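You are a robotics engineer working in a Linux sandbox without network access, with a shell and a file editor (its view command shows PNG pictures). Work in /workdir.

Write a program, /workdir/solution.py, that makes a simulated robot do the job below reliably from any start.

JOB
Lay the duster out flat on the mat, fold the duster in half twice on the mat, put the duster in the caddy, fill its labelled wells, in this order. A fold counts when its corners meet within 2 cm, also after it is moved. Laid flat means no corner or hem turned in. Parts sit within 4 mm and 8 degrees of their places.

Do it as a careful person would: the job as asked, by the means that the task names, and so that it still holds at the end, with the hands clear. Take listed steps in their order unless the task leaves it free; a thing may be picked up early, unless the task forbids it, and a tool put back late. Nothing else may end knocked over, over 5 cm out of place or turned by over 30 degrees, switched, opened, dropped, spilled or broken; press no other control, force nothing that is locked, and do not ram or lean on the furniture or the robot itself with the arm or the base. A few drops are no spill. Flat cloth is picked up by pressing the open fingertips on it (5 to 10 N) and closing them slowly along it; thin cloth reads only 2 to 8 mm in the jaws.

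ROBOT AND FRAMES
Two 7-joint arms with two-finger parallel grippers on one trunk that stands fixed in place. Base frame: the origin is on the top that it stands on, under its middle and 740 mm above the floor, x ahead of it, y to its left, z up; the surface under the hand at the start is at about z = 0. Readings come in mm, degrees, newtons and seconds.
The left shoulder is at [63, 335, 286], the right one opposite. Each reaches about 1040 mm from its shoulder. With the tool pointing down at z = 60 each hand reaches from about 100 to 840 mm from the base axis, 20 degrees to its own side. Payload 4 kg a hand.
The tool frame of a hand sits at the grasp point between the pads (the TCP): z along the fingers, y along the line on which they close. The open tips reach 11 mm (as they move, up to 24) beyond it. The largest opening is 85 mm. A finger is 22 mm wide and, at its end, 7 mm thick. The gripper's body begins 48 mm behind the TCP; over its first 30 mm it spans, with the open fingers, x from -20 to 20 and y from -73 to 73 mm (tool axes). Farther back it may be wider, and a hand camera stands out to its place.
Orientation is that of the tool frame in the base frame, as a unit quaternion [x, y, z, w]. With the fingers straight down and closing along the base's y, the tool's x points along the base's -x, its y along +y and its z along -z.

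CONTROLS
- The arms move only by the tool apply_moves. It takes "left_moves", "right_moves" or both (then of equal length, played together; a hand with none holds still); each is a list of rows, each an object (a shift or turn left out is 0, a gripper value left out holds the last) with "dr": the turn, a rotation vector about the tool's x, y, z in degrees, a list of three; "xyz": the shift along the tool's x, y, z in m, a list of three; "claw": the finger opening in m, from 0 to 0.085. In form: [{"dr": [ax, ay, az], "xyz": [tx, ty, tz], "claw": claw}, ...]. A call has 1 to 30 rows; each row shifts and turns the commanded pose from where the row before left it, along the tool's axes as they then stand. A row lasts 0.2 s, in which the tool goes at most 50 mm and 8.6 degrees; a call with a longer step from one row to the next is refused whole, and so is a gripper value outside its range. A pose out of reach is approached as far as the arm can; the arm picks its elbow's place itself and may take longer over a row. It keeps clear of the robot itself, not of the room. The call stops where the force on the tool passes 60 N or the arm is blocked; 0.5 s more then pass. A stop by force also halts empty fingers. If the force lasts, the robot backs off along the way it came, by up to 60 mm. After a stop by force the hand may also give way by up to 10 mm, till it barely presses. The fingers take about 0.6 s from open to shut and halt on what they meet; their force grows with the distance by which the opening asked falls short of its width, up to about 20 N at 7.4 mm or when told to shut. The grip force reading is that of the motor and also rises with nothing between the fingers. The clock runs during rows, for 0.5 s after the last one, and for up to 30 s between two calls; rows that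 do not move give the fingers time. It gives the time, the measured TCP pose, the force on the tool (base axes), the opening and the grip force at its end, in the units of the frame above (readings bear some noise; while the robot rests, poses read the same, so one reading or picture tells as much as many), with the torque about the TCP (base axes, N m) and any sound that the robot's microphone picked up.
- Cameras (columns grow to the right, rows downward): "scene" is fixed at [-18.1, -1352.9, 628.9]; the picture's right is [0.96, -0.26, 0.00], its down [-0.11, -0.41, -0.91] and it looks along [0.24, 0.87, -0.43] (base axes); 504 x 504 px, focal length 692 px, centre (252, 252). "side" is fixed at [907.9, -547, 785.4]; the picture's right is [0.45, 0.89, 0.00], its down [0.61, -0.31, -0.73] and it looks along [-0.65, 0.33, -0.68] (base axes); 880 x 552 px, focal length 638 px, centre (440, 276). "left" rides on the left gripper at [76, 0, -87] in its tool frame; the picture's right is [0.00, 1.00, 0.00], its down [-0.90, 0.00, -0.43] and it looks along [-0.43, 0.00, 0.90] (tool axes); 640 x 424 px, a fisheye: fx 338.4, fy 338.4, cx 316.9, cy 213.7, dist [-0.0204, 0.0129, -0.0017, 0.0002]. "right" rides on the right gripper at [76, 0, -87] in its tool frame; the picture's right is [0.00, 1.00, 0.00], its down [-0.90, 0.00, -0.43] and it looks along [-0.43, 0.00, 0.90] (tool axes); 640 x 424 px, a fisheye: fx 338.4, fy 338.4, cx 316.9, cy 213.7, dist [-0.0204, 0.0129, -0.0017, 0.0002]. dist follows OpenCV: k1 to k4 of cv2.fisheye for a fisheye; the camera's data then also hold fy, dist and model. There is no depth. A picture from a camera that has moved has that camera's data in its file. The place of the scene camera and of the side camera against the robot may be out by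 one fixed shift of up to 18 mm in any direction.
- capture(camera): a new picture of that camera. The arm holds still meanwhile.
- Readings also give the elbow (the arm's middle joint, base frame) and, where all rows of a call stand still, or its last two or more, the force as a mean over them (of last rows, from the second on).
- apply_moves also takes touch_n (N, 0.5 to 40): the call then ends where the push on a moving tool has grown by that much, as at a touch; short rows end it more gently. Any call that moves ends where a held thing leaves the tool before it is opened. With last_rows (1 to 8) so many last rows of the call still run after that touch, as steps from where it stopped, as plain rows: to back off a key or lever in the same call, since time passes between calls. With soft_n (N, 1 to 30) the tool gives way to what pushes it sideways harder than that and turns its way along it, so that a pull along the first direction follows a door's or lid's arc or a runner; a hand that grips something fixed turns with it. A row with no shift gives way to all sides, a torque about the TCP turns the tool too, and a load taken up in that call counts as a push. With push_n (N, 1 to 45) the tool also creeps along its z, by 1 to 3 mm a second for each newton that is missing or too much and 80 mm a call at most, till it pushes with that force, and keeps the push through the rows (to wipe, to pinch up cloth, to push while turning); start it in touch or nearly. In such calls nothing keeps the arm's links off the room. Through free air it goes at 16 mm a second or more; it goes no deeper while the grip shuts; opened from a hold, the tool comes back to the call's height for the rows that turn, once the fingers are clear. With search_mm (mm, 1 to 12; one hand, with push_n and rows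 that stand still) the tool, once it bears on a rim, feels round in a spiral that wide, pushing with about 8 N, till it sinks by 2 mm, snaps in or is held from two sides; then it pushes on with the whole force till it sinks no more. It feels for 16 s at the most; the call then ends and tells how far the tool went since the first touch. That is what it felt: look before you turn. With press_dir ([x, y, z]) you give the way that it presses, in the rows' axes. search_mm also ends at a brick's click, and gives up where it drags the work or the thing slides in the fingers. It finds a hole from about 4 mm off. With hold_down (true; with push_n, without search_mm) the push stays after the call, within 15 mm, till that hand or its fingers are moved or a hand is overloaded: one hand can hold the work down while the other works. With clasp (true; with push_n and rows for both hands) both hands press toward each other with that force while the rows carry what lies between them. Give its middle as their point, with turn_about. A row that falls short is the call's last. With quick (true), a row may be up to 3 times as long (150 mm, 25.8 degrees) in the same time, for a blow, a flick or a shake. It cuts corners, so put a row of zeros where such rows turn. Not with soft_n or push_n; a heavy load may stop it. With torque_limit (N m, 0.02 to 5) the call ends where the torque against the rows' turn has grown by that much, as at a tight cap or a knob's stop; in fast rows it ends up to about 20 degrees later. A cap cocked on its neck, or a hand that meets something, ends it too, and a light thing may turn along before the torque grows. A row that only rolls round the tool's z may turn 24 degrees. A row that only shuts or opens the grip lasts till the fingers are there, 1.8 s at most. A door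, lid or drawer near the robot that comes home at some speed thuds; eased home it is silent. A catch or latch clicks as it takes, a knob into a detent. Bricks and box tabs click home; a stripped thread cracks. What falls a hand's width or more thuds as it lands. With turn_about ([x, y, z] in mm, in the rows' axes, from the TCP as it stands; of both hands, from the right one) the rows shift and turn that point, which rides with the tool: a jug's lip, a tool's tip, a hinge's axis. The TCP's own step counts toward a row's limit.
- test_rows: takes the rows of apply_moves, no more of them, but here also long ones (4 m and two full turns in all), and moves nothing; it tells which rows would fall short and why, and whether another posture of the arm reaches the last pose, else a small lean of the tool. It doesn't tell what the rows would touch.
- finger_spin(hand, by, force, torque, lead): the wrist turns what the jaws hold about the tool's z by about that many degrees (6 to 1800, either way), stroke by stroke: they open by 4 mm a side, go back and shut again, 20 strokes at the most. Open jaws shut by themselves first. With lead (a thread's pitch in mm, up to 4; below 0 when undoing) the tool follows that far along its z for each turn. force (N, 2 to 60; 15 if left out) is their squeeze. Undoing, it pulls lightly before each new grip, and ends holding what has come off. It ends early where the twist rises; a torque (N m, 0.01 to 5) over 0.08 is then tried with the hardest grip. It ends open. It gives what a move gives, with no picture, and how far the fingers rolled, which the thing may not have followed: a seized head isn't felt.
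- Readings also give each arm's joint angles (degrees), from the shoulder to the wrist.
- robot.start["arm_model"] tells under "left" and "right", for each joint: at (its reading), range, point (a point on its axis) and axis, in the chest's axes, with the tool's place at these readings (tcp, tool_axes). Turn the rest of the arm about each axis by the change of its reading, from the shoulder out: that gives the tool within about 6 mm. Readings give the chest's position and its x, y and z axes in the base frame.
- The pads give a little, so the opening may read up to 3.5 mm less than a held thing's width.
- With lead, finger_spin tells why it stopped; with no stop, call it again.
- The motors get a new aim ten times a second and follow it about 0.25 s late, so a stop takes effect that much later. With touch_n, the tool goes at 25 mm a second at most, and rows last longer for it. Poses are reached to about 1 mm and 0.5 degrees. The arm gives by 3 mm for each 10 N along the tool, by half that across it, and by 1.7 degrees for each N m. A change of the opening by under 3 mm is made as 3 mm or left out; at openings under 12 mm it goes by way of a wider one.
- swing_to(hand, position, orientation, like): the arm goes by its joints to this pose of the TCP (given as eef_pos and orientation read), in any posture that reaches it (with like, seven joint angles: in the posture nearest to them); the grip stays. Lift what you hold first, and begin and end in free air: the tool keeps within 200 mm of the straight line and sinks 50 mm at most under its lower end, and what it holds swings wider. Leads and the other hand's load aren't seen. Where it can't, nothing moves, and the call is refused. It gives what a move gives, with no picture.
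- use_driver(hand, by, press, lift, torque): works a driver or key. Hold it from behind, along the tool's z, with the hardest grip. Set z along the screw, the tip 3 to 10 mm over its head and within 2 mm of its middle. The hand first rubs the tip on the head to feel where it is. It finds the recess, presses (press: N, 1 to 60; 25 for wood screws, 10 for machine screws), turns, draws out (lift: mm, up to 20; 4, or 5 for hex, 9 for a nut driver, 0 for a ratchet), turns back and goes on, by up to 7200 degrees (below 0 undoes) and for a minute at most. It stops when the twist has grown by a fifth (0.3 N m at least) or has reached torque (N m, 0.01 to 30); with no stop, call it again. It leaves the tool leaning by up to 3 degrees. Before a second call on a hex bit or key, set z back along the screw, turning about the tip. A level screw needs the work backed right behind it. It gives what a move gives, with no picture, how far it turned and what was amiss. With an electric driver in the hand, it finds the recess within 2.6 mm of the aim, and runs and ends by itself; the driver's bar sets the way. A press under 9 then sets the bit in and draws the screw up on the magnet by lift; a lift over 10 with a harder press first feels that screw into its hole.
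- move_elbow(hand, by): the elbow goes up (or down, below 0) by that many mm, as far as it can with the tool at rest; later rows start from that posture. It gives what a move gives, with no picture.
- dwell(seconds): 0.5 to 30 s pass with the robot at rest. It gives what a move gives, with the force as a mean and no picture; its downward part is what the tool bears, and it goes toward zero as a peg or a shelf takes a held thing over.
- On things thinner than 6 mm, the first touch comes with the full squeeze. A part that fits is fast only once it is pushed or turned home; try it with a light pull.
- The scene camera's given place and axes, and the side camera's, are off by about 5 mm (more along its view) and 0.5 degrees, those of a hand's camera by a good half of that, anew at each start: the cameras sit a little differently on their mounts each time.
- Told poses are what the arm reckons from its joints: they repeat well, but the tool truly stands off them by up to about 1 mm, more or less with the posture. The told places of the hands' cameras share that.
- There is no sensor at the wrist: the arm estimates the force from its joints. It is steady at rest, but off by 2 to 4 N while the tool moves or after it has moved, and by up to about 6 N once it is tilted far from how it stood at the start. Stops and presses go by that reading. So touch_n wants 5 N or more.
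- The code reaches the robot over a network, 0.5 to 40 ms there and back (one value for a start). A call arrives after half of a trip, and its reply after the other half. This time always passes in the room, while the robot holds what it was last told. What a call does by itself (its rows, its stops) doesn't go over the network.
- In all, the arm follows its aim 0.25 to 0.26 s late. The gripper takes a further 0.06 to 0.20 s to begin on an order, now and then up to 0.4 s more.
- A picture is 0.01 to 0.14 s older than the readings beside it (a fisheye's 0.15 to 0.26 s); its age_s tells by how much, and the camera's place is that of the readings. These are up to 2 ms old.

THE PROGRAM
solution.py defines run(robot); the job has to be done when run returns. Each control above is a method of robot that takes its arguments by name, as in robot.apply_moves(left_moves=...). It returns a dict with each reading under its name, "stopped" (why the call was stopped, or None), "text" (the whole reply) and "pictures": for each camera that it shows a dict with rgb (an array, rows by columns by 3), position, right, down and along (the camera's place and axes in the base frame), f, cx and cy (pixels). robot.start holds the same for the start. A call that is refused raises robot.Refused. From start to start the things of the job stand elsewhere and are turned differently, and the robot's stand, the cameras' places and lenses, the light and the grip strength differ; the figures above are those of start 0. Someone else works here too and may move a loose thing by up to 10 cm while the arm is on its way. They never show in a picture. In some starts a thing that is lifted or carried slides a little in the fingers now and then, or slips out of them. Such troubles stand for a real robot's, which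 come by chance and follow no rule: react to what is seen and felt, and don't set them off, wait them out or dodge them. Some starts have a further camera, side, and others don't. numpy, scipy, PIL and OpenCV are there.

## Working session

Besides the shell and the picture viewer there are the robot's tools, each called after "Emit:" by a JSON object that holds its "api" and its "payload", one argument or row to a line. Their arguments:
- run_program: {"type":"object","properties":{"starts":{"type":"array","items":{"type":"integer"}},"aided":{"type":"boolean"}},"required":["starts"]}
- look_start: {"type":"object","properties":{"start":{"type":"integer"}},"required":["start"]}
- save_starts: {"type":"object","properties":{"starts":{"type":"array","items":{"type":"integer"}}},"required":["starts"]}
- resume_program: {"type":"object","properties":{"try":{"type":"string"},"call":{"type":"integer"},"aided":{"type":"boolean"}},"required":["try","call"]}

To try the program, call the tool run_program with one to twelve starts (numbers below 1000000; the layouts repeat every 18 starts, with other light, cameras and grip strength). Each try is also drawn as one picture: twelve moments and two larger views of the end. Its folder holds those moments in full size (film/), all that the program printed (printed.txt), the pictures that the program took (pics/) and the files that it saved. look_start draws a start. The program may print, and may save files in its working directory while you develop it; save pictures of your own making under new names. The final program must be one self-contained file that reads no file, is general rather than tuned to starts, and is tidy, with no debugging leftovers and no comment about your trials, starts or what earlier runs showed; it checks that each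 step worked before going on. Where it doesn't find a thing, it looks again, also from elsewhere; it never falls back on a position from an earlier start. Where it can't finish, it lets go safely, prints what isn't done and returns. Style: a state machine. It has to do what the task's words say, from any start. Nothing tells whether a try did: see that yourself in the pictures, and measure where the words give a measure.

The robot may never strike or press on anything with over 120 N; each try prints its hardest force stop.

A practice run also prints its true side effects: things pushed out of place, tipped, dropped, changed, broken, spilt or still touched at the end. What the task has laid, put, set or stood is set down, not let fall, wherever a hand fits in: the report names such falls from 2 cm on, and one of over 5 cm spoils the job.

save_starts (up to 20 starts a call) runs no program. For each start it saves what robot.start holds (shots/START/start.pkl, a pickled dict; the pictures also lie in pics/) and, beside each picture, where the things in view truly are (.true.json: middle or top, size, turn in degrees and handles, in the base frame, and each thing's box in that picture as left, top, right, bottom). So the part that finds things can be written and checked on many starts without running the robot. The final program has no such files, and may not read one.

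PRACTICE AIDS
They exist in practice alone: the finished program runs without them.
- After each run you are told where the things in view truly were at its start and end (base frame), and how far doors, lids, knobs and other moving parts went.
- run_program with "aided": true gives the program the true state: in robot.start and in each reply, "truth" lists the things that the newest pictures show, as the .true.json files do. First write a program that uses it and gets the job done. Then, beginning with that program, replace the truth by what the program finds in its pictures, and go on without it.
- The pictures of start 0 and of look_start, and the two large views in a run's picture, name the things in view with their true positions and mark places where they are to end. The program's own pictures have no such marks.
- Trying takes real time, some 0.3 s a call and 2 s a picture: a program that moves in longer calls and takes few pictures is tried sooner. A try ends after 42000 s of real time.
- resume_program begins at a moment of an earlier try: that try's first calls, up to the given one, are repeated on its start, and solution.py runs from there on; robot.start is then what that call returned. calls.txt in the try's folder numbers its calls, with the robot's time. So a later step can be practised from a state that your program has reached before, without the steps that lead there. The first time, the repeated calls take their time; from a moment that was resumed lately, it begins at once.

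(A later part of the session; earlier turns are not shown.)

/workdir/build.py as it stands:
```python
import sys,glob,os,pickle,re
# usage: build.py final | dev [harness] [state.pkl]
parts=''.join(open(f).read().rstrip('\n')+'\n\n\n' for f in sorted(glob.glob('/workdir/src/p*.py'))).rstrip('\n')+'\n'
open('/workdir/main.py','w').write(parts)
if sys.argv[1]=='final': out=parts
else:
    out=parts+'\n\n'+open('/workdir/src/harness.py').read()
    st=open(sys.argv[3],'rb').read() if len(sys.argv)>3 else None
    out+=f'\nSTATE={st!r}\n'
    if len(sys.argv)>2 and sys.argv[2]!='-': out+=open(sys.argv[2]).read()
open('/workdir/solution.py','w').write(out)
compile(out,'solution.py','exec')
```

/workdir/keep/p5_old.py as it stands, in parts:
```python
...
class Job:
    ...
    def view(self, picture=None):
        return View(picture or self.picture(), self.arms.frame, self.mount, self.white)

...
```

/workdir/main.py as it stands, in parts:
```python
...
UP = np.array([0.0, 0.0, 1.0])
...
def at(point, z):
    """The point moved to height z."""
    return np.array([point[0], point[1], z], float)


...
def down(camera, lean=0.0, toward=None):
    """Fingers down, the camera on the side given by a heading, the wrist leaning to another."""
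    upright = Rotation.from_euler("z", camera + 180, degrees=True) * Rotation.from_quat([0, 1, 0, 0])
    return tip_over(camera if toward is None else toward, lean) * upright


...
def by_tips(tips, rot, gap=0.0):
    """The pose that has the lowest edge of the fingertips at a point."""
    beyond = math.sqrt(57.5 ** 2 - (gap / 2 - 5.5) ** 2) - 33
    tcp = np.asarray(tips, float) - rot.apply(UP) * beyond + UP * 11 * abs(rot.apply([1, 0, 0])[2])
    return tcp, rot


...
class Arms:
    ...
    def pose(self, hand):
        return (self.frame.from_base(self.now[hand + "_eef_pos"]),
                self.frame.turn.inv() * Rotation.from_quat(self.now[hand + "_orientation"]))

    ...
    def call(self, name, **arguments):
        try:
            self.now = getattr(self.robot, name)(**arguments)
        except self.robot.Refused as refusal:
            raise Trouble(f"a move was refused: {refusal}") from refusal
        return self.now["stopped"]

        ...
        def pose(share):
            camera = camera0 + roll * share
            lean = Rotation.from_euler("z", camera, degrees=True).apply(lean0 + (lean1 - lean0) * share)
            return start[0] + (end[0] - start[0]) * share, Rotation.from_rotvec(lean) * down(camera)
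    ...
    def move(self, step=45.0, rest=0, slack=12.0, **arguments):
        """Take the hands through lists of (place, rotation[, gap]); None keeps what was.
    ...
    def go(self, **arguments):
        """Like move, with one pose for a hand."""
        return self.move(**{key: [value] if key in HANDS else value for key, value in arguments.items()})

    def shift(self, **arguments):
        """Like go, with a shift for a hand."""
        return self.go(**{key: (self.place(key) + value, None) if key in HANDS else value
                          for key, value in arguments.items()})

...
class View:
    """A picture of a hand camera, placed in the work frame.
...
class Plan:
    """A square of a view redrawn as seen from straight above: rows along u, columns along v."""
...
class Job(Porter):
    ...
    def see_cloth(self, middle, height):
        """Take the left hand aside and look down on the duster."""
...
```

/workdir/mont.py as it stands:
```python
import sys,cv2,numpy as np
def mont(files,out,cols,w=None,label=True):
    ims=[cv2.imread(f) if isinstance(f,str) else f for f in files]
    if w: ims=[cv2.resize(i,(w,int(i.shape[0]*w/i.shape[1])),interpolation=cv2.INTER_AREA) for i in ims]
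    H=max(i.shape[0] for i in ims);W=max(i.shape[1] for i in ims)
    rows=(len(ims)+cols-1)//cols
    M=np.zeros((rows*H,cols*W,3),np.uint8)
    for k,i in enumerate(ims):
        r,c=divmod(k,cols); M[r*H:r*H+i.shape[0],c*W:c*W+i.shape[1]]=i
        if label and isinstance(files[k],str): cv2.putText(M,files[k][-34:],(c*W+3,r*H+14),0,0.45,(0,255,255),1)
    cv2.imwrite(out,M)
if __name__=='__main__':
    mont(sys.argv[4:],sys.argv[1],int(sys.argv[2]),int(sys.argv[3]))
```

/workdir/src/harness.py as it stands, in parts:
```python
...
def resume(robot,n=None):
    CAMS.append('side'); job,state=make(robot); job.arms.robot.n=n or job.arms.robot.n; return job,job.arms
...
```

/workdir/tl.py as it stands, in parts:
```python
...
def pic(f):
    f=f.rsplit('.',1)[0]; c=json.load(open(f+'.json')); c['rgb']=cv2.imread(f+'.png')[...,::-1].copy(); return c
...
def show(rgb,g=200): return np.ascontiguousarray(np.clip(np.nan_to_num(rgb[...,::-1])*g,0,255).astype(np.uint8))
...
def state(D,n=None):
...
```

```bash
cd /workdir; cat src/p2_view.py; cat src/p3_items.py
```

```text
# ---------------------------------------------------------------- pictures

class View:
    """A picture of a hand camera, placed in the work frame.

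    mount is how the camera truly sits: a shift (mm) and a turn (degrees) in its own axes.
    white is the colour of the lit table, by which the colours are divided.
    """

    def __init__(self, picture, frame, mount=np.zeros(6), white=np.ones(3)):
        self.picture = picture
        told = Rotation.from_matrix(np.array([picture["right"], picture["down"], picture["along"]]).T)
        self.place = frame.from_base(picture["position"] + told.apply(mount[:3]))
        self.axes = (frame.turn.inv() * told * Rotation.from_rotvec(mount[3:], degrees=True)).as_matrix()
        self.focal = np.array([picture["f"], picture.get("fy", picture["f"])])
        self.centre = np.array([picture["cx"], picture["cy"]])
        self.white = np.asarray(white, np.float32)

    def rgb(self):
        return cv2.GaussianBlur(np.asarray(self.picture["rgb"], np.float32), (0, 0), 0.7) / self.white

    def _radius(self, angle):
        """How far from the centre, in focal lengths, a ray at this angle to the axis lands."""
        if self.picture.get("model") != "fisheye":
            return np.tan(np.minimum(angle, 1.4))
        return angle * np.polyval([*self.picture["dist"][::-1], 1.0], angle ** 2)

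    def pixels(self, points):
        local = (np.asarray(points, float) - self.place) @ self.axes
        off = np.hypot(local[..., 0], local[..., 1]) + 1e-9
        scale = self._radius(np.arctan2(off, local[..., 2])) / off
        return self.centre + self.focal * local[..., :2] * scale[..., None]

    def rays(self, pixels):
        flat = (np.asarray(pixels, float) - self.centre) / self.focal
        off = np.linalg.norm(flat, axis=-1, keepdims=True) + 1e-12
        table = np.linspace(0, 1.4, 1400)
        angle = np.interp(off, self._radius(table), table)
        return np.concatenate([flat / off * np.sin(angle), np.cos(angle)], -1) @ self.axes.T

    def hits(self, pixels, z):
        """Where the rays through pixels meet the level z."""
        rays = self.rays(pixels)
        return self.place + rays * ((z - self.place[2]) / np.minimum(rays[..., 2:], -1e-3))

    def sample(self, layer, points, outside):
        """What a layer of the picture holds where the points of a grid are seen."""
        pixels = self.pixels(points).astype(np.float32)
        return cv2.remap(layer, pixels, None, cv2.INTER_LINEAR, borderValue=(outside,) * 3)

    def colours(self, points):
        return self.sample(self.rgb, points, math.nan)

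    def paints(self):
        """For each paint of the items, where the picture shows it."""
        red, green, blue = np.moveaxis(self.rgb, -1, 0)
        masks = {"red": (red > 1.7 * green) & (red > 1.5 * blue) & (red > 0.22),
                 "blue": (blue > 1.5 * green) & (blue > 1.9 * red) & (blue > 0.22),
                 "green": (green > 1.3 * red + 0.02) & (green > 1.2 * blue),
                 "wood": (red > 1.12 * green) & (red < 1.65 * green) & (blue > 0.55 * green)
                 & (blue < 0.92 * green) & (red > 0.27),
                 "dark": (self.rgb.max(-1) < 0.37) & (green < 1.3 * red + 0.02)}
        return {paint: cv2.GaussianBlur(mask.astype(np.float32), (0, 0), 1.0) for paint, mask in masks.items()}

    def edges(self):
        """How clear an edge, from 0 to 1, runs across the picture at each pixel, and up and down it."""
        tones = np.log(self.rgb + 0.1)
        slopes = (ndimage.gaussian_filter(tones, (1, 1, 0), order=order) for order in ((1, 0, 0), (0, 1, 0)))
        return [np.tanh(np.linalg.norm(slope, axis=-1) / 0.16) for slope in slopes]

    def aim(self, z=0.0):
        return self.hits(self.centre, z)


class Plan:
    """A square of a view redrawn as seen from straight above: rows along u, columns along v."""

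    def __init__(self, view, middle, reach, z, pitch=1.0):
        self.pitch, self.z = pitch, z
        self.corner = np.array(middle[:2], float) - reach
        cells = np.arange(int(2 * reach / pitch))
        self.points = self.place(np.stack(np.meshgrid(cells, cells, indexing="ij"), -1))
        self.rgb = view.colours(self.points)
        self.seen = ~np.isnan(self.rgb[..., 0])
        self.rgb[~self.seen] = 0

    def place(self, cells):
        level = self.corner + np.asarray(cells, float) * self.pitch
        return np.concatenate([level, np.full((*level.shape[:-1], 1), self.z)], -1)

    def outlines(self, mask):
        """The outlines of the patches of a mask as (area, points), the largest first."""
        found = cv2.findContours(mask.astype(np.uint8), cv2.RETR_EXTERNAL, cv2.CHAIN_APPROX_NONE)[0]
        return sorted(((cv2.contourArea(c) * self.pitch ** 2, self.place(c[:, 0, ::-1])) for c in found),
                      key=lambda patch: -patch[0])


def tidy(mask, size=3):
    disc = cv2.getStructuringElement(cv2.MORPH_ELLIPSE, (size, size))
    return cv2.morphologyEx(mask.astype(np.uint8), cv2.MORPH_OPEN, disc) > 0


def is_mat(rgb):
    red, green, blue = np.moveaxis(rgb, -1, 0)
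    return (green > 1.35 * red + 0.02) & (blue < 1.45 * green) & (green < 0.7)


def is_cloth(rgb):
    red, green, blue = np.moveaxis(rgb, -1, 0)
    return (blue < 0.8 * green - 0.02) & (red > 1.02 * green) & (red > 0.13)


def fit_line(points, tolerance=2.0):
    """The level line that most of the points lie on: a point of it, its direction, their share."""
    points = np.asarray(points, float)[:, :2]
    picks = points[np.linspace(0, len(points) - 1, min(len(points), 24)).astype(int)]
    best = np.ones(len(points), bool)
    count = 0
    for a, b in itertools.combinations(picks, 2):
        if span(a, b) > 8:
            near = np.abs((points - a) @ along(heading_of(b - a) + 90)[:2]) < tolerance
            if near.sum() > count:
                best, count = near, near.sum()
    middle = points[best].mean(0)
    return at(middle, 0), at(np.linalg.svd(points[best] - middle, full_matrices=False)[2][0], 0), best.mean()


def crossing(one, other):
    (a, da, _), (b, db, _) = one, other
    return a + da * np.cross(b - a, db)[2] / np.cross(da, db)[2]


def fit_sides(outline, depth):
    """Lines along the four sides of a four-sided outline, those facing about -v, +u, +v and -u."""
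    angle = wrap(cv2.minAreaRect(outline[:, :2].astype(np.float32))[2], 90)
    normals = np.array([along(angle + turn) for turn in (-90, 0, 90, 180)])
    heights = outline @ normals.T
    depths = heights.max(0) - heights
    return [fit_line(outline[(depths.argmin(1) == side) & (depths[:, side] < depth)]) for side in range(4)]


def corners_of(sides):
    """The corners at (-u, -v), (+u, -v), (+u, +v) and (-u, +v)."""
    return np.array([crossing(sides[i - 1], sides[i]) for i in range(4)])


def find_mat(view):
    """The middle of the mat and the heading of an edge, or None."""
    plan = Plan(view, view.aim(), 600, MAT_TOP, 2.0)
    patches = [points for area, points in plan.outlines(tidy(is_mat(plan.rgb), 7)) if area > 20000]
    if not patches:
        return None
    sides = fit_sides(np.vstack(patches), 10)
    corners = corners_of(sides)
    edges = np.roll(corners, -1, 0) - corners
    lengths = np.linalg.norm(edges, axis=1)
    if lengths.min() < CLOTH or np.ptp(lengths) > 0.06 * lengths.max():
        return None
    first = heading_of(edges[0])
    return corners.mean(0), first + np.mean([wrap(heading_of(edge) - first, 90) for edge in edges])


# ---------------------------------------------------------------- the caddy

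class Caddy:
    """Where the caddy stands: the middle of its tray and the heading of its row of wells."""

    TRAY = 112.0                 # half the tray's inner width
    FLOOR, TOP = 4.0, 26.0
    ROW = 159.0                  # the wells' row lies this far to the left of the tray's middle
    WELLS = {"oil": (-85.8, 38.0), "polish": (-21.8, 55.0), "grease": (39.2, 32.0), "brush": (90.4, 29.0)}

    def __init__(self, middle, heading):
        self.middle, self.heading = at(middle, 0), heading

    def place(self, ahead, left, z=0.0):
        return self.middle + along(self.heading) * ahead + along(self.heading + 90) * left + UP * z

    def local(self, points):
        return (points - self.middle) @ np.array([along(self.heading), along(self.heading + 90), UP]).T

    def well(self, name):
        return self.place(self.WELLS[name][0], self.ROW, self.TOP)

    def distance(self, points):
        """The level distance of points from the caddy's outline, below 0 inside it."""
        over = np.abs(self.local(points)[..., :2] - [0, 39]) - [116, 155]
        return np.linalg.norm(np.maximum(over, 0), axis=-1) + np.minimum(over.max(-1), 0)

    @classmethod
    def through(cls, wells):
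        """The caddy that has its wells, two at least, at the given places."""
        offsets = [cls.WELLS[name][0] for name in wells]
        row, start = np.polyfit(offsets, np.array(list(wells.values())), 1)
        heading = heading_of(row)
        start += (row - along(heading)) * np.mean(offsets)
        return cls(start - along(heading + 90) * cls.ROW, heading)


def trace_disc(view, middle, diameter):
    """The middle of a level disc near a point that is darker than its surroundings, or None."""
    spokes = np.array([along(angle) for angle in np.arange(0, 360, 6.0)])
    terms = np.c_[spokes[:, :2], np.ones(len(spokes))]
    pixel = max(0.5, np.linalg.norm(view.place - middle) / view.focal[0])
    for width in (min(7.0, 0.3 * diameter), 2 + 1.5 * pixel):
        radii = diameter / 2 + np.arange(-width, width + 0.1, 0.2)
        grey = view.colours(middle + spokes[:, None] * radii[:, None]).min(-1)
        good = ~np.isnan(grey).any(1) & (grey[:, 0] < 0.65 * grey[:, -1])
        rise = ndimage.gaussian_filter1d(np.nan_to_num(grey), 3, axis=1, order=1, mode="nearest")
        peak = np.maximum(rise - 0.6 * rise.max(1, keepdims=True), 0) + 1e-12
        edge = peak @ radii / peak.sum(1)
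        for tolerance in (3.0, 2 * pixel, 1.4 * pixel, pixel):
            if good.mean() < 0.55:
                return None
            fit = np.linalg.lstsq(terms[good], edge[good], rcond=None)[0]
            good &= np.abs(terms @ fit - edge) < tolerance + span(fit, (0, 0)) ** 2 / diameter
        middle = middle + at(fit, 0)
    return middle if abs(2 * fit[2] - diameter) < 3 + 2 * pixel else None


def trace_wells(view, caddy):
    traced = {name: trace_disc(view, caddy.well(name), size) for name, (_, size) in Caddy.WELLS.items()}
    return {name: middle for name, middle in traced.items() if middle is not None}


def find_wells(view, least=3):
    """The middles of the open wells by name; empty where fewer than least are seen."""
    plan = Plan(view, view.aim(Caddy.TOP), 450, Caddy.TOP)
    grey = plan.rgb.mean(-1)
    around = cv2.morphologyEx(grey, cv2.MORPH_CLOSE, np.ones((65, 65), np.uint8))
    holes = []
    for share in (0.55, 0.4, 0.25):
        for area, points in plan.outlines(tidy(plan.seen & (grey < share * around), 9)):
            middle, radius = cv2.minEnclosingCircle(points[:, :2].astype(np.float32))
            if 11 < radius < 32 and area > 0.75 * math.pi * radius ** 2:
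                if all(span(middle, other) > 8 for other, _ in holes):
                    holes.append((at(middle, Caddy.TOP), 2 * radius))
    best = {}
    for pair in itertools.permutations(holes, 2):
        for names in itertools.combinations(Caddy.WELLS, 2):
            offsets, sizes = zip(*(Caddy.WELLS[name] for name in names))
            if (abs(span(pair[0][0], pair[1][0]) - (offsets[1] - offsets[0])) < 5
                    and all(abs(hole[1] - size) < 6 for hole, size in zip(pair, sizes))):
                traced = trace_wells(view, Caddy.through({n: hole[0] for n, hole in zip(names, pair)}))
                if len(traced) > len(best):
                    best = traced
    return best if len(best) >= least else {}


def calibrate(pictures, frame):
    """How the camera sits on its mount, from the wells seen from several sides, and the misfit in mm."""
    sightings = []
    for picture in pictures:
        view = View(picture, frame)
        wells = find_wells(view)
        if wells:
            sightings.append((picture, list(wells), view.pixels(list(wells.values()))))
            caddy = Caddy.through(wells)
    if len(sightings) < 3:
        return np.zeros(6), math.inf

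    def misses(unknown):
        moved = Caddy(caddy.middle[:2] + unknown[6:8], caddy.heading + unknown[8])
        found = [View(picture, frame, unknown[:6]).hits(pixels, Caddy.TOP) - [moved.well(n) for n in names]
                 for picture, names, pixels in sightings]
        return np.r_[np.vstack(found)[:, :2].ravel(), unknown[:6] * [0.15, 0.15, 0.1, 1, 1, 1]]

    best = optimize.least_squares(misses, np.zeros(9))
    return best.x[:6], math.sqrt(np.mean(best.fun[:-6] ** 2))


def table_colour(views, caddy):
    """The colour of the lit table behind the wells."""
    grid = np.array([[caddy.place(ahead, left) for ahead in range(-110, 111, 5)] for left in range(215, 300, 5)])
    colours = np.vstack([view.colours(grid).reshape(-1, 3) for view in views])
    colours = colours[~np.isnan(colours[:, 0])]
    light = colours.sum(1)
    low, high = np.percentile(light, [70, 90])
    return np.median(colours[(light >= low) & (light <= high)], 0)
# ---------------------------------------------------------------- the things for the wells

@dataclasses.dataclass(frozen=True)
class Item:
    """A round thing: its size, the height to grip it at and its painted bands."""

    width: float
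    height: float
    grip: float
    bands: tuple        # (paint, from, to, radius, whether its upper face shows)
    rings: tuple        # (height, radius) of its ends and of the edges between its colours


ITEMS = {
    "polish": Item(52, 46, 46, (("blue", 6, 46, 26, True),),
                   ((5.5, 25.5), (31, 25.5), (33, 26), (46, 26))),
    "grease": Item(30, 80, 54, (("green", 0, 28, 14, False), ("dark", 61, 80, 15, True)),
                   ((0.5, 14), (29, 14), (58, 14), (61, 15), (80, 15))),
    "brush": Item(26, 106, 66, (("wood", 0, 66, 13, False), ("dark", 79, 106, 12.5, True)),
                  ((0, 13), (66.5, 13), (79.5, 12.6), (104, 12.6))),
    "oil": Item(35, 108, 62, (("red", 29, 62, 17.5, False), ("red", 75, 89, 7, True)),
                ((0, 17.5), (29, 17.7), (62.5, 17.7), (75, 7), (89, 7))),
}


def unit(vectors):
    return vectors / (np.linalg.norm(vectors, axis=-1, keepdims=True) + 1e-9)


def ring(radius, angles, height):
    return [at(along(angle) * radius, height) for angle in angles]


def facing_frames(view, points, axes):
    """For each axis through a point, axes that run toward the camera, sideways and along it."""
    sight = view.place - points
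    front = unit(sight - axes * (sight * axes).sum(-1, keepdims=True))
    return np.stack([front, np.cross(axes, front), axes], 1)


def painted(view, paint, feet, frames, marks):
    """For each pose, the share of the marks that are seen on a paint."""
    return view.sample(view.paints[paint], feet[:, None] + np.array(marks) @ frames, 0.0).mean(1)


def band_contrast(view, band, feet, axes):
    """For each pose, how much more of a band's paint lies inside its outline than around it.

    Also gives the band's apparent size as a weight.
    """
    paint, start, end, radius, capped = band
    sight = view.place - (feet + axes * end)
    distance = np.linalg.norm(sight, axis=-1)
    facing = (sight * axes).sum(-1) / distance
    share = functools.partial(painted, view, paint, feet, facing_frames(view, feet + axes * end, axes))
    heights = np.linspace(start + 3, end - 2, 4)
    weight = (end - start) * 2 * radius * np.sqrt(1 - np.minimum(facing ** 2, 1))
    total = weight * (share([m for z in heights for m in ring(radius, (-55, -20, 20, 55), z)])
                      - share([m for z in heights for m in ring(radius + 3.5, (-90, 90), z)]))
    if capped:
        face = math.pi * radius ** 2 * np.maximum(facing, 0)
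        total += face * (share(ring(radius - 3, range(0, 360, 45), end))
                         - share(ring(radius + 3.5, range(90, 271, 30), end)))
        weight = weight + face
    return total / distance, weight / distance


def likeness(views, item, feet, axes):
    """How well, up to 1, the views show an item with its foot and axis at each of these poses."""
    def overall(shares):
        return (shares.mean(0) + shares.min(0)) / 2

    found = np.array([[band_contrast(view, band, feet, axes) for view in views] for band in item.bands])
    totals, weights = found[:, :, 0], found[:, :, 1]
    return (overall(totals.sum(1) / (weights.sum(1) + 0.1)) + overall(totals / (weights + 0.1)).max(0)) / 2


def level_grid(middle, reach, pitch):
    steps = np.arange(-reach, reach + pitch / 2, pitch)
    return np.stack(np.meshgrid(steps, steps, [0.0]), -1).reshape(-1, 3) + middle


def find_standing(views, item, middle, reach, ground):
    """The likeliest foot and axis of an upright item, and its likeness; ground gives the height at places."""
    for reach, pitch in ((reach, 4.0), (5.0, 0.5)):
        feet = level_grid(middle, reach, pitch)
        feet[:, 2] = ground(feet)
        scores = np.concatenate([likeness(views, item, some, np.tile(UP, (len(some), 1)))
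                                 for some in np.array_split(feet, len(feet) // 8000 + 1)])
        near = (scores > scores.max() - 0.03) & (np.linalg.norm(feet - feet[scores.argmax()], axis=1) < 6)
        middle = feet[near].mean(0)
    return middle, UP, scores.max()


def find_lying(views, item, middle, reach, ground):
    """The same for an item that lies on its side."""
    paint, start, end, radius, _ = item.bands[0]
    steps = np.arange(-reach, reach + 1, 4.0)
    cells = np.stack([*np.meshgrid(steps, steps), np.zeros((len(steps),) * 2)], -1) + middle
    cells[..., 2] = ground(cells) + item.width / 2
    seen = np.mean([view.sample(view.paints[paint], cells, 0.0) for view in views], 0)
    blobs = ndimage.gaussian_filter(seen, radius / 8) - ndimage.gaussian_filter(seen, radius / 2)
    centres = cells.reshape(-1, 3)[np.argsort(-blobs, axis=None)[:250]]
    headings = np.arange(0, 360, 12.0)
    for _ in range(2):
        axes = np.repeat([along(heading) for heading in headings], len(centres), 0)
        feet = np.tile(centres, (len(headings), 1)) - axes * (start + end) / 2
        scores = likeness(views, item, feet, axes)
        near = (scores > scores.max() - 0.02) & (axes @ axes[scores.argmax()] > 0.95)
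        near &= np.linalg.norm(feet - feet[scores.argmax()], axis=1) < 12
        foot, axis = feet[near].mean(0), unit(axes[near].mean(0))
        centres = level_grid(foot + axis * (start + end) / 2, 7, 1.0)
        headings = heading_of(axis) + np.arange(-12, 13, 2.0)
    return foot, axis, likeness(views, item, foot[None], axis[None])[0]


def edge_match(view, item, feet, axes, blur):
    """For each pose of an item that runs up and down in the picture, how well edges lie on its outline."""
    level, upright = (cv2.GaussianBlur(edges, (0, 0), blur) for edges in view.edges)
    frames = facing_frames(view, feet, axes)

    def found(edges, marks):
        return view.sample(edges, feet[:, None] + np.array(marks) @ frames, 0.0).mean(1)

    distance = np.median(np.linalg.norm(np.cross(view.place - feet, axes), axis=-1))
    flank = math.degrees(math.acos(min(0.9, item.width / 2 / distance)))
    sides = [mark for (low, radius), (high, upper) in zip(item.rings, item.rings[1:]) if abs(upper - radius) < 2
             for z in np.arange(low + 2, high - 1, 4) for mark in ring(radius, (-flank, flank), z)]
    total = 2 * found(upright, sides)
    for height, radius in item.rings:
        total += found(level, ring(radius, range(-48, 49, 8), height))
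    for sign, (height, radius) in ((-1, item.rings[0]), (1, item.rings[-1])):
        faced = sign * ((view.place - feet - axes * height) * axes).sum(-1) > 0
        total += faced * found(level, ring(radius, range(132, 229, 8), height))
    paint, start, end, radius, _ = item.bands[0]
    within, beyond = (found(view.paints[paint], [mark for z in heights for mark in ring(radius, (-25, 25), z)])
                      for heights in (np.linspace(start + 3, end - 3, 6), [start - 7, start - 14]))
    aslant = np.linalg.norm(np.cross(unit(view.place - feet - axes * item.grip), axes), axis=-1)
    return (total / (len(item.rings) + 3) + 0.15 * within - 0.3 * beyond) * np.minimum(aslant / 0.2, 1)


def find_held(view, item, pose, hold):
    """How an item sits between the fingers now, given how it sat: its foot and axis in the tool frame."""
    place, rot = pose
    foot, axis = hold
    pivot = foot - axis * (foot @ axis)
    ways = np.array([np.cross([0, 1, 0], axis), -axis])
    best = np.array([0.0, 9.0, 0.0])
    for pitch, counts, blur in ((1.5, (8, 12, 14), 2.2), (0.4, (8, 14, 8), 0.6)):
        ranges = [np.arange(-count, count + 1) * pitch * scale for count, scale in zip(counts, (1, 1, 1.4))]
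        changes = np.stack(np.meshgrid(*ranges), -1).reshape(-1, 3) + best
        turns = Rotation.from_euler("y", changes[:, 2:], degrees=True)
        feet, axes = pivot + turns.apply(foot - pivot) + changes[:, :2] @ ways, turns.apply(axis)
        scores = edge_match(view, item, place + rot.apply(feet), rot.apply(axes), blur)
        chosen = np.argmax(scores - np.abs(changes) @ [0.006, 0.001, 0.001])
        best = changes[chosen]
    return feet[chosen], axes[chosen]


# ---------------------------------------------------------------- room for the hand

def box_points(middle, half):
    axes = [np.linspace(-size, size, int(size / 5) + 2) for size in half]
    grid = np.stack(np.meshgrid(*axes), -1).reshape(-1, 3)
    return grid[np.isclose(np.abs(grid), half).any(1)] + middle


@functools.cache
def hand_points(gap):
    """Points on the outside of a hand, in its tool frame."""
    wrist = [at(along(angle) * 44, z) for angle in range(0, 360, 20) for z in range(-330, -90, 15)]
    fingers = [box_points([0, side * (gap / 2 + 5), -8], [11, 5, 31]) for side in (-1, 1)]
    return np.vstack([*fingers, wrist, box_points([0, 0, -42], [15, 40 + gap / 3, 10]),
                      box_points([0, 0, -76], [20, 64 + gap / 9, 26]), box_points([81, 0, -97], [25, 21, 20]),
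                      box_points([58, 0, -128], [22, 8, 22]), box_points([56, 0, -195], [18, 47, 20])])


def item_points(item, foot, axis):
    """Points on the outside of an item."""
    turn = Rotation.align_vectors([axis], [UP])[0]
    return foot + turn.apply([mark for z in np.linspace(0, item.height, 6)
                              for mark in ring(item.width / 2, range(0, 360, 30), z)])


def room(points, posts, caddy, heap):
    """The least distance of points from upright posts (foot, radius, height), the caddy and the wall.

    heap is how high the duster rises in the caddy's tray.
    """
    def outside(level, above):
        return np.where((level > 0) & (above > 0), np.hypot(level, above), np.maximum(level, above)).min()

    heights = points[:, 2]
    gaps = [outside(np.linalg.norm((points - foot)[:, :2], axis=1) - radius, heights - height)
            for foot, radius, height in posts]
    in_tray = np.abs(caddy.local(points)[:, :2]).max(1) - Caddy.TRAY
    rim = np.maximum(caddy.distance(points), -in_tray)
    return min(*gaps, outside(rim, heights - Caddy.TOP), outside(in_tray, heights - heap),
               WALL - points[:, 1].max())
```

```bash
cd /workdir; ls runs | tail -12; cat tl.py; cat sm.sh sl.sh; ls runs/079_start4 runs/079_start4/pics; sh sl.sh 079_start4 | tail -50
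```

```text
073_start3
074_start0
074_start3
075_start0
075_start3
076_start1
076_start4
077_start0
078_start4
079_start3
079_start4
080_start4
import json,glob,sys,time
from main import *
import main
from mont import mont
np.set_printoptions(precision=2,suppress=True,linewidth=200)
UV=Frame((110,-103,0),-45)
def pic(f):
    f=f.rsplit('.',1)[0]; c=json.load(open(f+'.json')); c['rgb']=cv2.imread(f+'.png')[...,::-1].copy(); return c
def pics(D,cam='right'): return [pic(f) for f in sorted(glob.glob(D+f'/pics/*_{cam}.png'))]
def truth(s):
    th={}
    for f in glob.glob(f'/workdir/shots/{s%18}/pics/*.true.json'):
        for t in json.load(open(f))['things']: th[t['name']+('_top' if 'top' in t else '')]=t
    return th
NAMES={'oil':'tool oil dropper','polish':'polish tin','grease':'grease stick','brush':'round brush'}
def show(rgb,g=200): return np.ascontiguousarray(np.clip(np.nan_to_num(rgb[...,::-1])*g,0,255).astype(np.uint8))
import pickle
def state(D,n=None):
    fs=sorted(glob.glob(D+'/state_*.pkl')); f=fs[-1] if n is None else [x for x in fs if f'state_{n:03d}' in x][0]
    nm,k,(d,fr,model)=pickle.load(open(f,'rb'))
    class S: pass
    s=S()
    for k,v in d.items():
        if isinstance(v,tuple) and v and isinstance(v[0],str) and v[0]=='obj': o=object.__new__(getattr(main,v[1])); o.__dict__=v[2]; v=o
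        setattr(s,k,v)
    s.frame=Frame(); s.frame.__dict__=fr; s.model=model
    s.view=lambda n,cam='right': View(pic(f'{D}/pics/{n:03d}_{cam}.png'),s.frame,s.mount if cam=='right' else np.zeros(6),s.white)
    return s
# brief log: states, troubles, findings
grep -E '^==|^!!|^   [a-z]|^      true|Error|File|REFUSED|stopped|short' runs/$1/log.txt | sed -E 's/ +/ /g; s/\[ /[/g; s/J=\[[^]]*\]//; s/(left|right) joints allow.*//' | cut -c1-${2:-150} | head -${3:-150}
# compact log: sl.sh RUN [grep-v pattern]
cat runs/$1/log.txt | grep -v 'joints allow' | sed -E 's/ +/ /g; s/\[ /[/g; s/capture right own.*/cap/' | cut -c1-${2:-150}
runs/079_start4:
calls.txt
film
film.png
log.txt
pics
printed.txt
solution.py
state_000_survey.pkl
state_012_park.pkl
state_024_park.pkl
state_038_park.pkl
state_050_park.pkl
state_062_spread.pkl
state_076_recover.pkl

runs/079_start4/pics:
000_left.json
000_left.png
000_right.json
000_right.png
000_scene.json
000_scene.png
000_side.json
000_side.png
001_right.json
001_right.png
003_right.json
003_right.png
006_right.json
006_right.png
008_right.json
008_right.png
011_right.json
011_right.png
015_right.json
015_right.png
017_right.json
017_right.png
024_right.json
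024_right.png
027_right.json
027_right.png
033_right.json
033_right.png
039_right.json
039_right.png
042_right.json
042_right.png
044_right.json
044_right.png
050_right.json
050_right.png
056_right.json
056_right.png
059_right.json
059_right.png
065_right.json
065_right.png
071_right.json
071_right.png
074_right.json
074_right.png
080_right.json
080_right.png
096_right.json
096_right.png
#55 t=92.4 ap r [282.7 -190.9 61.5] F=[-0.1 -0.2 0.5] gap=55.2 J=[-37 28 9 140 -6 33 8] 
#56 t=93.7 ap r [282.7 -190.9 61.5] F=[0.2 -0.2 0.4] gap=36.1 J=[-37 28 9 140 -6 33 8] 
#57 cap
 held 35 [20.7 0. 58.6] was [20.4 -0. 58. ] tilt -2.1
#58 t=99.4 ap r [347.5 265.6 80.5] F=[1.2 -0.4 -0.2] gap=36.1 J=[10 44 4 90 -28 53 -61] 
#59 cap
 true tool oil dropper [346.5 265.9 73. ] tilt 0
 held 35 [19.3 0. 59.3] was [20.4 -0. 58. ] tilt -1.1
#60 t=101.2 ap r [349.4 264.5 61.5] F=[1.3 0.4 1. ] gap=36.1 J=[9 46 3 91 -29 51 -60] 
#61 t=102.3 ap r [349.4 264.5 61.5] F=[1. 0.4 0.7] gap=52.9 J=[9 46 3 91 -29 51 -60] 
#62 t=103.8 ap r [349.3 265.4 154.7] F=[1.5 0.4 0.1] gap=52.9 J=[10 38 5 86 -26 63 -66] 
== spread after call 62 rt=95 cpu=9
#63 t=106.1 ap r [423.8 -70.6 199.7] F=[0.1 0.3 0.4] gap=84.8 J=[-3 3 16 127 6 39 -26] 
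#64 cap
 true tool oil dropper [348.6 265.2 54. ] tilt 0
 cloth_tip [407.5 9.6 8. ]
 cloth_tip [387. -191.7 8. ]
#65 t=108.1 ap r [412.2 -170.1 33.5] F=[-0.4 -0.4 1. ] gap=23.5 J=[-39 34 5 127 -10 30 16] 
 own [[387, -194, 8], [585, -226, 5], [617, -68, 5], [403, 10, 5]] D 297/297 open 0.34 top 55.0
#66 t=111.4 ap r [412.9 -170.2 30.9] F=[-0.2 -1.3 6.7] gap=2.5 J=[-39 34 5 127 -10 28 16] 
 own [[381, -179, 5], [585, -226, 5], [617, -68, 5], [403, 10, 5]] D 298/298 open 0.34 top 55.0
#67 t=115.1 ap l [408.1 -10.3 35.4] F=[0.5 0.2 1.8] gap=26.3 J=[71 69 14 42 -11 48 -7] 
#68 t=122.6 ap l [410.8 -10.1 30.7] F=[3. 0.3 6.7] gap=2.5 J=[71 70 13 43 -11 46 -7] 
 own [[380, -178, 5], [585, -226, 5], [615, -66, 5], [412, 0, 4]] D 284/284 open 0.34 top 56.0
#69 t=123.9 ap l [408.4 -9.2 98.7] F=[1.4 0.4 1.2] gap=2.5 J=[71 65 13 40 -10 54 -7] 
#69 t=123.9 ap r [413. -169.8 104.2] F=[0.6 0.1 0.6] gap=2.5 J=[-37 23 7 123 -7 43 14] 
 own [[383, -180, 69], [580, -225, 5], [611, -65, 5], [407, -1, 68]] D 282/289 open 0.34 top 94.0
#70 t=128.4 ap l [316.8 221.6 422.7] F=[-0.1 -0.1 3.5] gap=2.5 J=[56 29 15 54 -10 70 11] 
#70 t=128.4 ap r [327.5 -70.9 419.5] F=[2.1 -0.7 -0.7] gap=2.5 J=[-22 -8 -11 94 3 97 -9] 
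 own [[309, -94, 382], [347, -86, 94], [334, 261, 114], [319, 230, 392]] D 356/446 open 0.19 top 420.0
#71 t=132.1 ap l [88.3 215.3 171.6] F=[-0.9 0.9 0.9] gap=2.5 J=[63 20 13 112 -5 39 12] 
#71 t=132.1 ap r [89.7 -77. 171.3] F=[0.4 -0.7 0.7] gap=2.5 J=[12 16 -53 133 8 63 -83] 
 own [[72, -109, 136], [320, -99, 1], [279, 250, 1], [82, 225, 142]] D 414/436 open 0.67 top 162.0
#72 t=134.8 ap l [-64.3 200.5 37.8] F=[-0.4 1.2 0.5] gap=2.5 J=[52 30 -3 137 -16 14 27] 
#72 t=134.8 ap r [-63.8 -92.2 37.6] F=[0.8 -1.3 0.9] gap=2.5 J=[66 35 -32 140 18 18 -126] 
 own [[-85, -120, 5], [243, -133, 3], [267, 223, 4], [-75, 209, 9]] D 492/492 open 0.92 top 26.0
#73 t=136.1 ap l [-63.7 200.6 37.7] F=[0.2 1.1 0.1] gap=35.3 J=[52 30 -3 137 -16 14 27] 
#73 t=136.1 ap r [-63.7 -92.1 37.6] F=[0.7 -1.4 0.8] gap=35.3 J=[66 35 -32 140 18 18 -126] 
 own [[-91, -120, 3], [243, -133, 3], [267, 223, 4], [-74, 223, 3]] D 496/496 open 0.95 top 23.0
#74 t=137.2 ap l [-53.7 210.9 157.3] F=[-0.4 0.9 -0.4] gap=35.3 J=[55 11 4 127 -9 42 21] 
#74 t=137.2 ap r [-52.8 -97.6 157.8] F=[0.7 -0.6 0. ] gap=35.3 J=[39 14 -58 133 0 47 -111] 
 own [[-91, -120, 3], [243, -133, 3], [267, 223, 4], [-78, 226, 5]] D 496/496 open 0.95 top 20.0
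#75 t=140.1 ap l [-70.8 269.8 300.6] F=[1.4 -0.3 0.8] gap=85.1 J=[53 -4 8 112 0 72 -1] 
#75 t=140.1 ap r [88.1 -8.3 377. ] F=[1.6 -0.7 0.4] gap=85.1 J=[48 -27 -6 113 -1 81 -9] 
#76 cap
 true caddy [497.1 -60.1 13. ] tilt 0
 cloth [[-88, -88], [268, -136], [270, 221], [-68, 247]] sides [359.2 357.4 338.9 335.6] area 0.91 miss [1.8 23.9 1.6 23.8]
!! TROUBLE the duster does not lie flat
== recover after call 76 rt=251 cpu=9
== end rt=251
```

```bash
cd /workdir; cat > t20.py <<'E'
from tl import *
s=state('runs/079_start4')
v=s.view(96)
p=Plan(v,[90,45,0],260,5,0.6)
cv2.imwrite('a.png',show(p.rgb,230))
E
python t20.py; ls runs/080_start4 runs/080_start4/pics; cat keep/p5_old.py | head -5; ls; cat runs/080_start4/printed.txt
```

```text
runs/080_start4:
calls.txt
film
film.png
log.txt
printed.txt
solution.py
# ---------------------------------------------------------------- the job

HOVER = 155.0                                  # a TCP height at which a hand clears all the items
SPOTS = [np.array([u, v, 0.0]) for u in range(590, 330, -12) for v in (305, 320, 335)]

a.png
brief.sh
build.py
c1.py
cal.pkl
crop.py
e1.py
e10.py
e11.py
e12.py
e13.py
e14.py
e15.py
e16.py
e17.py
e18.py
e19.py
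e2.py
e20.py
e21.py
e22.py
e23.py
e24.py
e25.py
e26.py
e27.py
e28.py
e29.py
e3.py
e30.py
e31.py
e32.py
e33.py
e34.py
e35.py
e36.py
e37.py
e38.py
e39.py
e4.py
e40.py
e41.py
e42.py
e43.py
e44.py
e45.py
e46.py
e47.py
e48.py
e49.py
e5.py
e50.py
e51.py
e52.py
e53.py
e54.py
e55.py
e56.py
e57.py
e58.py
e59.py
e6.py
e60.py
e7.py
e8.py
e9.py
k1.py
k2.py
keep
kin.py
last.sh
lg.sh
lib0.py
lib1.py
log.txt
main.py
mont.py
orth.py
pics
runs
shots
sl.sh
sm.sh
solution.py
src
start0
summ.py
t1.py
t10.py
t11.py
t12.py
t13.py
t14.py
t2.py
t20.py
t3.py
t4.py
t5.py
t6.py
t7.py
t8.py
t9.py
tab.py
tl.py
v
vis.py
x1.py
x2.pyls: cannot access 'runs/080_start4/pics': No such file or directory
```

View /workdir/a.png

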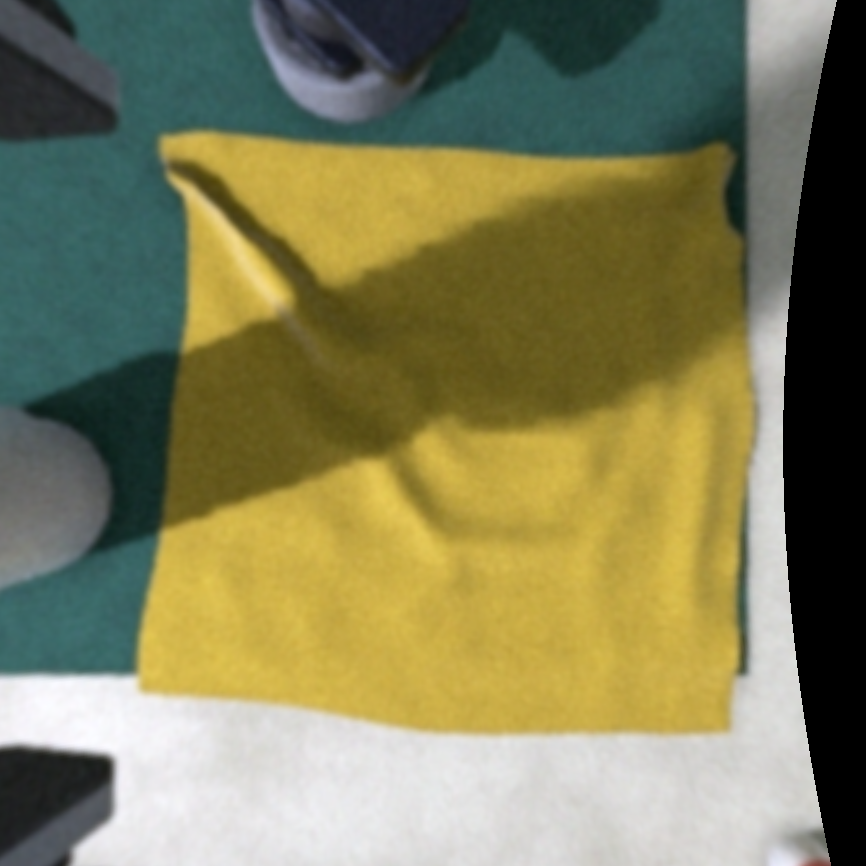

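```bash
cd /workdir; cat > x3.py <<'E'
def drag(arms,hand,place,shift,rot,push=5):
    place=np.array(place,float); shift=at(shift,0)
    arms.move(**{hand:[(*by_tips(at(place,90),rot),0),by_tips(at(place,6),rot)]})
    to=arms.pose(hand)[1].inv(); n=max(2,int(np.linalg.norm(shift)/5))
    arms.call('apply_moves',push_n=push,press_dir=to.apply(-UP).tolist(),**{hand+'_moves':[{}]*3+[{'xyz':(to.apply(shift)/n/1000).tolist()}]*n+[{}]})
    arms.shift(**{hand:UP*70})
@guarded
def run(robot):
    job,arms=resume(robot,76)
    drag(arms,'right',(228,-115),(24,-3),down(45,28,35))
    arms.go(right=by_tips([120,0,120],down(45,15,85)))
    drag(arms,'right',(-72,-108),(-4,-16),down(30,15,85))
    arms.go(right=by_tips([60,0,160],down(45,15,85)))
    drag(arms,'left',(-60,205),(-14,8),down(0,5,0))
    job.see_cloth([90, 45], 480)
E
python build.py dev x3.py runs/079_start4/state_076_recover.pkl
```

```text
(no output)
```

Emit:
{"api": "resume_program", "payload": {
  "try": "079_start4",
  "call": 76,
  "aided": true
}}

```text
start 4: the program ran to its end; ended at 161 s after 13 calls; force stops 0; side effects: none; picture: runs/081_start4/film.png
truly, at the start (base frame, mm): duster middle [393.0, -526.0, 17.0], its own corners [[247.0, -512.0, 12.0], [364.0, -676.0, 5.0], [498.0, -587.0, 5.0], [402.0, -381.0, 5.0]], 34% lying open; mat top [110.0, -103.0, 2.0], turned 45.0 degrees; caddy top [391.0, -525.0, 4.0], turned 34.0 degrees; caddy middle [423.0, -503.0, 13.0], turned -56.0 degrees; tool oil dropper middle [174.0, -436.0, 54.0], turned -32.0 degrees; polish tin middle [396.0, -254.0, 23.0], turned 71.0 degrees; grease stick middle [266.0, -404.0, 40.0], turned 110.0 degrees; round brush middle [287.0, -322.0, 53.0], turned -50.0 degrees; deep twenty-four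 socket middle [585.0, -682.0, 33.0], turned -57.0 degrees; spark plug socket middle [641.0, -623.0, 32.0], turned -66.0 degrees; short thirty-two socket middle [524.0, -744.0, 19.0], turned 151.0 degrees; tall socket extension middle [639.0, -740.0, 63.0], turned -75.0 degrees; deep eighteen socket middle [576.0, -797.0, 33.0], turned 165.0 degrees; drive adaptor middle [705.0, -565.0, 20.0], turned -58.0 degrees; deep twenty-seven socket middle [699.0, -679.0, 33.0], turned -60.0 degrees; short twenty-four socket middle [756.0, -619.0, 19.0], turned 175.0 degrees
truly, at the end (base frame, mm): duster middle [210.0, -127.0, 3.0], its own corners [[-51.0, -133.0, 3.0], [208.0, -378.0, 1.0], [457.0, -124.0, 5.0], [199.0, 121.0, 6.0]], 100% lying open; mat top [110.0, -103.0, 2.0], turned 45.0 degrees; caddy top [387.0, -519.0, 4.0], turned 35.0 degrees; caddy middle [419.0, -497.0, 13.0], turned -55.0 degrees; tool oil dropper middle [544.0, -162.0, 54.0], turned -62.0 degrees; polish tin middle [714.0, -333.0, 23.0], turned 71.0 degrees; grease stick middle [596.0, -213.0, 40.0], turned 110.0 degrees; round brush middle [648.0, -265.0, 53.0], turned -49.0 degrees
```

```bash
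cd /workdir; sh sl.sh 081_start4; ls runs/081_start4/pics; cat > pv.py <<'E'
# plan view of the last right picture: pv.py RUN STATEFILE-RUN [reach] [u v] [picindex]
from tl import *
D='runs/'+sys.argv[1]; s=state('runs/'+sys.argv[2])
r=float(sys.argv[3]) if len(sys.argv)>3 else 250
m=[float(x) for x in sys.argv[4:6]] if len(sys.argv)>5 else [90,45]
fs=sorted(glob.glob(D+'/pics/*_right.png')); idx=[int(x) for x in sys.argv[6:]] or [-1]
out=[]
for i in idx:
    v=View(pic(fs[i]),s.frame,s.mount,s.white)
    p=Plan(v,[*m,0],r,5,r/(330 if len(idx)==1 else 260)); out.append(show(p.rgb,230))
cv2.imwrite('a.png',np.hstack(out))
E
python pv.py 081_start4 079_start4
```

```text
#77 t=142.8 ap r [233.6 -109.6 31.4] F=[-0.7 -1.6 0.4] gap=0.0 J=[9 40 24 138 -23 36 36] 
 own [[-91, -120, 3], [243, -133, 3], [267, 223, 4], [-78, 226, 5]] D 496/496 open 0.95 top 20.0
#78 t=144.9 ap r [257.9 -112.2 27.7] F=[0. -0.7 4.4] gap=0.0 J=[6 41 25 135 -21 38 37] 
 own [[-91, -129, 3], [267, -134, 1], [269, 224, 4], [-78, 221, 5]] D 504/504 open 1.0 top 15.0
#79 t=145.9 ap r [257. -112.2 96.9] F=[-0.3 -1. 0.8] gap=0.0 J=[12 28 31 133 -13 51 30] 
 own [[-91, -129, 3], [267, -134, 1], [269, 223, 4], [-78, 221, 5]] D 503/503 open 1.0 top 15.0
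#80 t=147.6 ap r [118.3 5.3 146.2] F=[0.4 -0.1 1. ] gap=0.0 J=[63 13 22 131 -6 52 -37] 
#81 t=149.6 ap r [-73.1 -101.8 31.9] F=[-0.6 0.1 1.9] gap=0.0 J=[90 32 -2 142 -36 19 -72] 
#82 t=151.5 ap r [-77. -117.6 28.3] F=[-0.8 0.3 3.9] gap=0.0 J=[91 33 -5 143 -39 16 -72] 
 own [[-91, -138, 3], [267, -134, 1], [269, 223, 4], [-81, 218, 4]] D 510/510 open 1.0 top 14.0
#83 t=152.4 ap r [-77.7 -117.9 97.5] F=[0.4 -1.7 -0.1] gap=0.0 J=[101 18 7 140 -27 34 -86] 
 own [[-90, -136, 3], [267, -134, 1], [269, 223, 4], [-81, 218, 4]] D 508/508 open 1.0 top 14.0
#84 t=154.1 ap r [59. 6.3 186.3] F=[0.4 -1.6 -0.5] gap=0.0 J=[74 8 19 126 -7 61 -50] 
#85 t=156.2 ap l [-60.5 205.8 30.5] F=[0.2 1.5 1.2] gap=0.0 J=[57 32 0 131 -2 21 -10] 
 own [[-90, -136, 3], [267, -134, 1], [269, 223, 4], [-83, 218, 5]] D 508/508 open 1.0 top 10.0
#86 t=158.1 ap l [-72.9 213.5 28.2] F=[1.1 1. 3.3] gap=0.0 J=[56 32 0 134 -2 19 -9] 
 own [[-93, -134, 3], [264, -126, 1], [261, 230, 5], [-98, 223, 5]] D 507/507 open 1.0 top 9.0
#87 t=159.0 ap l [-73.4 214.3 97.2] F=[-1.3 1.1 0.8] gap=0.0 J=[56 20 0 130 -2 34 -9] 
 own [[-93, -135, 3], [264, -125, 1], [260, 231, 5], [-95, 221, 6]] D 508/508 open 1.0 top 9.0
#88 t=161.1 ap l [-71.1 270. 299.4] F=[-1.3 0.2 -0.5] gap=85.1 J=[48 -4 3 112 0 72 0] 
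#88 t=161.1 ap r [87.8 -10. 378.1] F=[1.9 0.9 -0.4] gap=85.1 J=[87 -29 10 114 12 83 -33] 
#89 cap
 true caddy [497.1 -60.1 13. ] tilt 0
 true tool oil dropper [348.6 265.2 54. ] tilt 0
 true polish tin [589.7 264.5 23. ] tilt 0
 true grease stick [421.4 265.9 40. ] tilt 0
 true round brush [495. 265.9 53. ] tilt 0
 cloth [[-88, -116], [264, -125], [264, 231], [-77, 235]] sides [352.5 355.3 340.9 350.8] area 0.957 miss [1.9 2.1 4.7 15.1]
098_right.json
098_right.png
113_right.json
113_right.png
```

View /workdir/a.png

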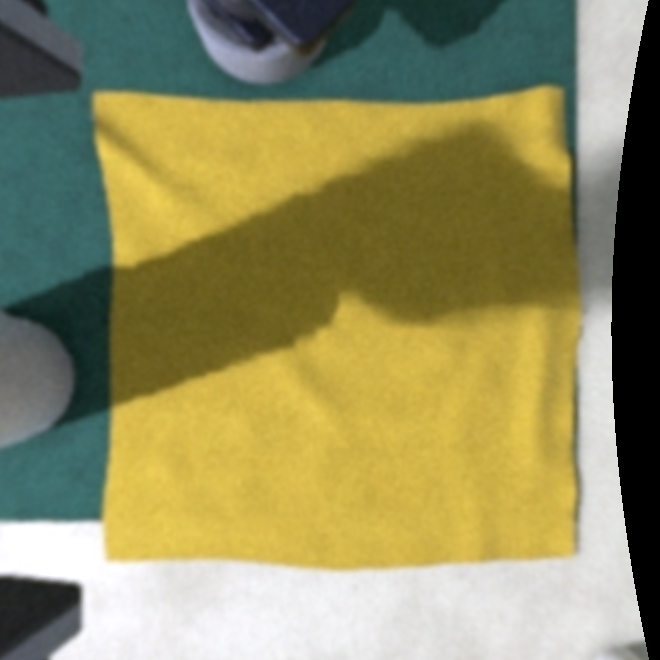

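```bash
cd /workdir; ls runs/081_start4/film; python mont.py a.png 2 800 runs/081_start4/film/end*.png 2>&1 | tail -1; cat mont.py
```

```text
00_128s.png
01_128s.png
02_136s.png
03_136s.png
04_136s.png
05_145s.png
06_145s.png
07_154s.png
08_154s.png
09_154s.png
10_161s.png
11_161s.png
AttributeError: 'NoneType' object has no attribute 'shape'
import sys,cv2,numpy as np
def mont(files,out,cols,w=None,label=True):
    ims=[cv2.imread(f) if isinstance(f,str) else f for f in files]
    if w: ims=[cv2.resize(i,(w,int(i.shape[0]*w/i.shape[1])),interpolation=cv2.INTER_AREA) for i in ims]
    H=max(i.shape[0] for i in ims);W=max(i.shape[1] for i in ims)
    rows=(len(ims)+cols-1)//cols
    M=np.zeros((rows*H,cols*W,3),np.uint8)
    for k,i in enumerate(ims):
        r,c=divmod(k,cols); M[r*H:r*H+i.shape[0],c*W:c*W+i.shape[1]]=i
        if label and isinstance(files[k],str): cv2.putText(M,files[k][-34:],(c*W+3,r*H+14),0,0.45,(0,255,255),1)
    cv2.imwrite(out,M)
if __name__=='__main__':
    mont(sys.argv[4:],sys.argv[1],int(sys.argv[2]),int(sys.argv[3]))
```

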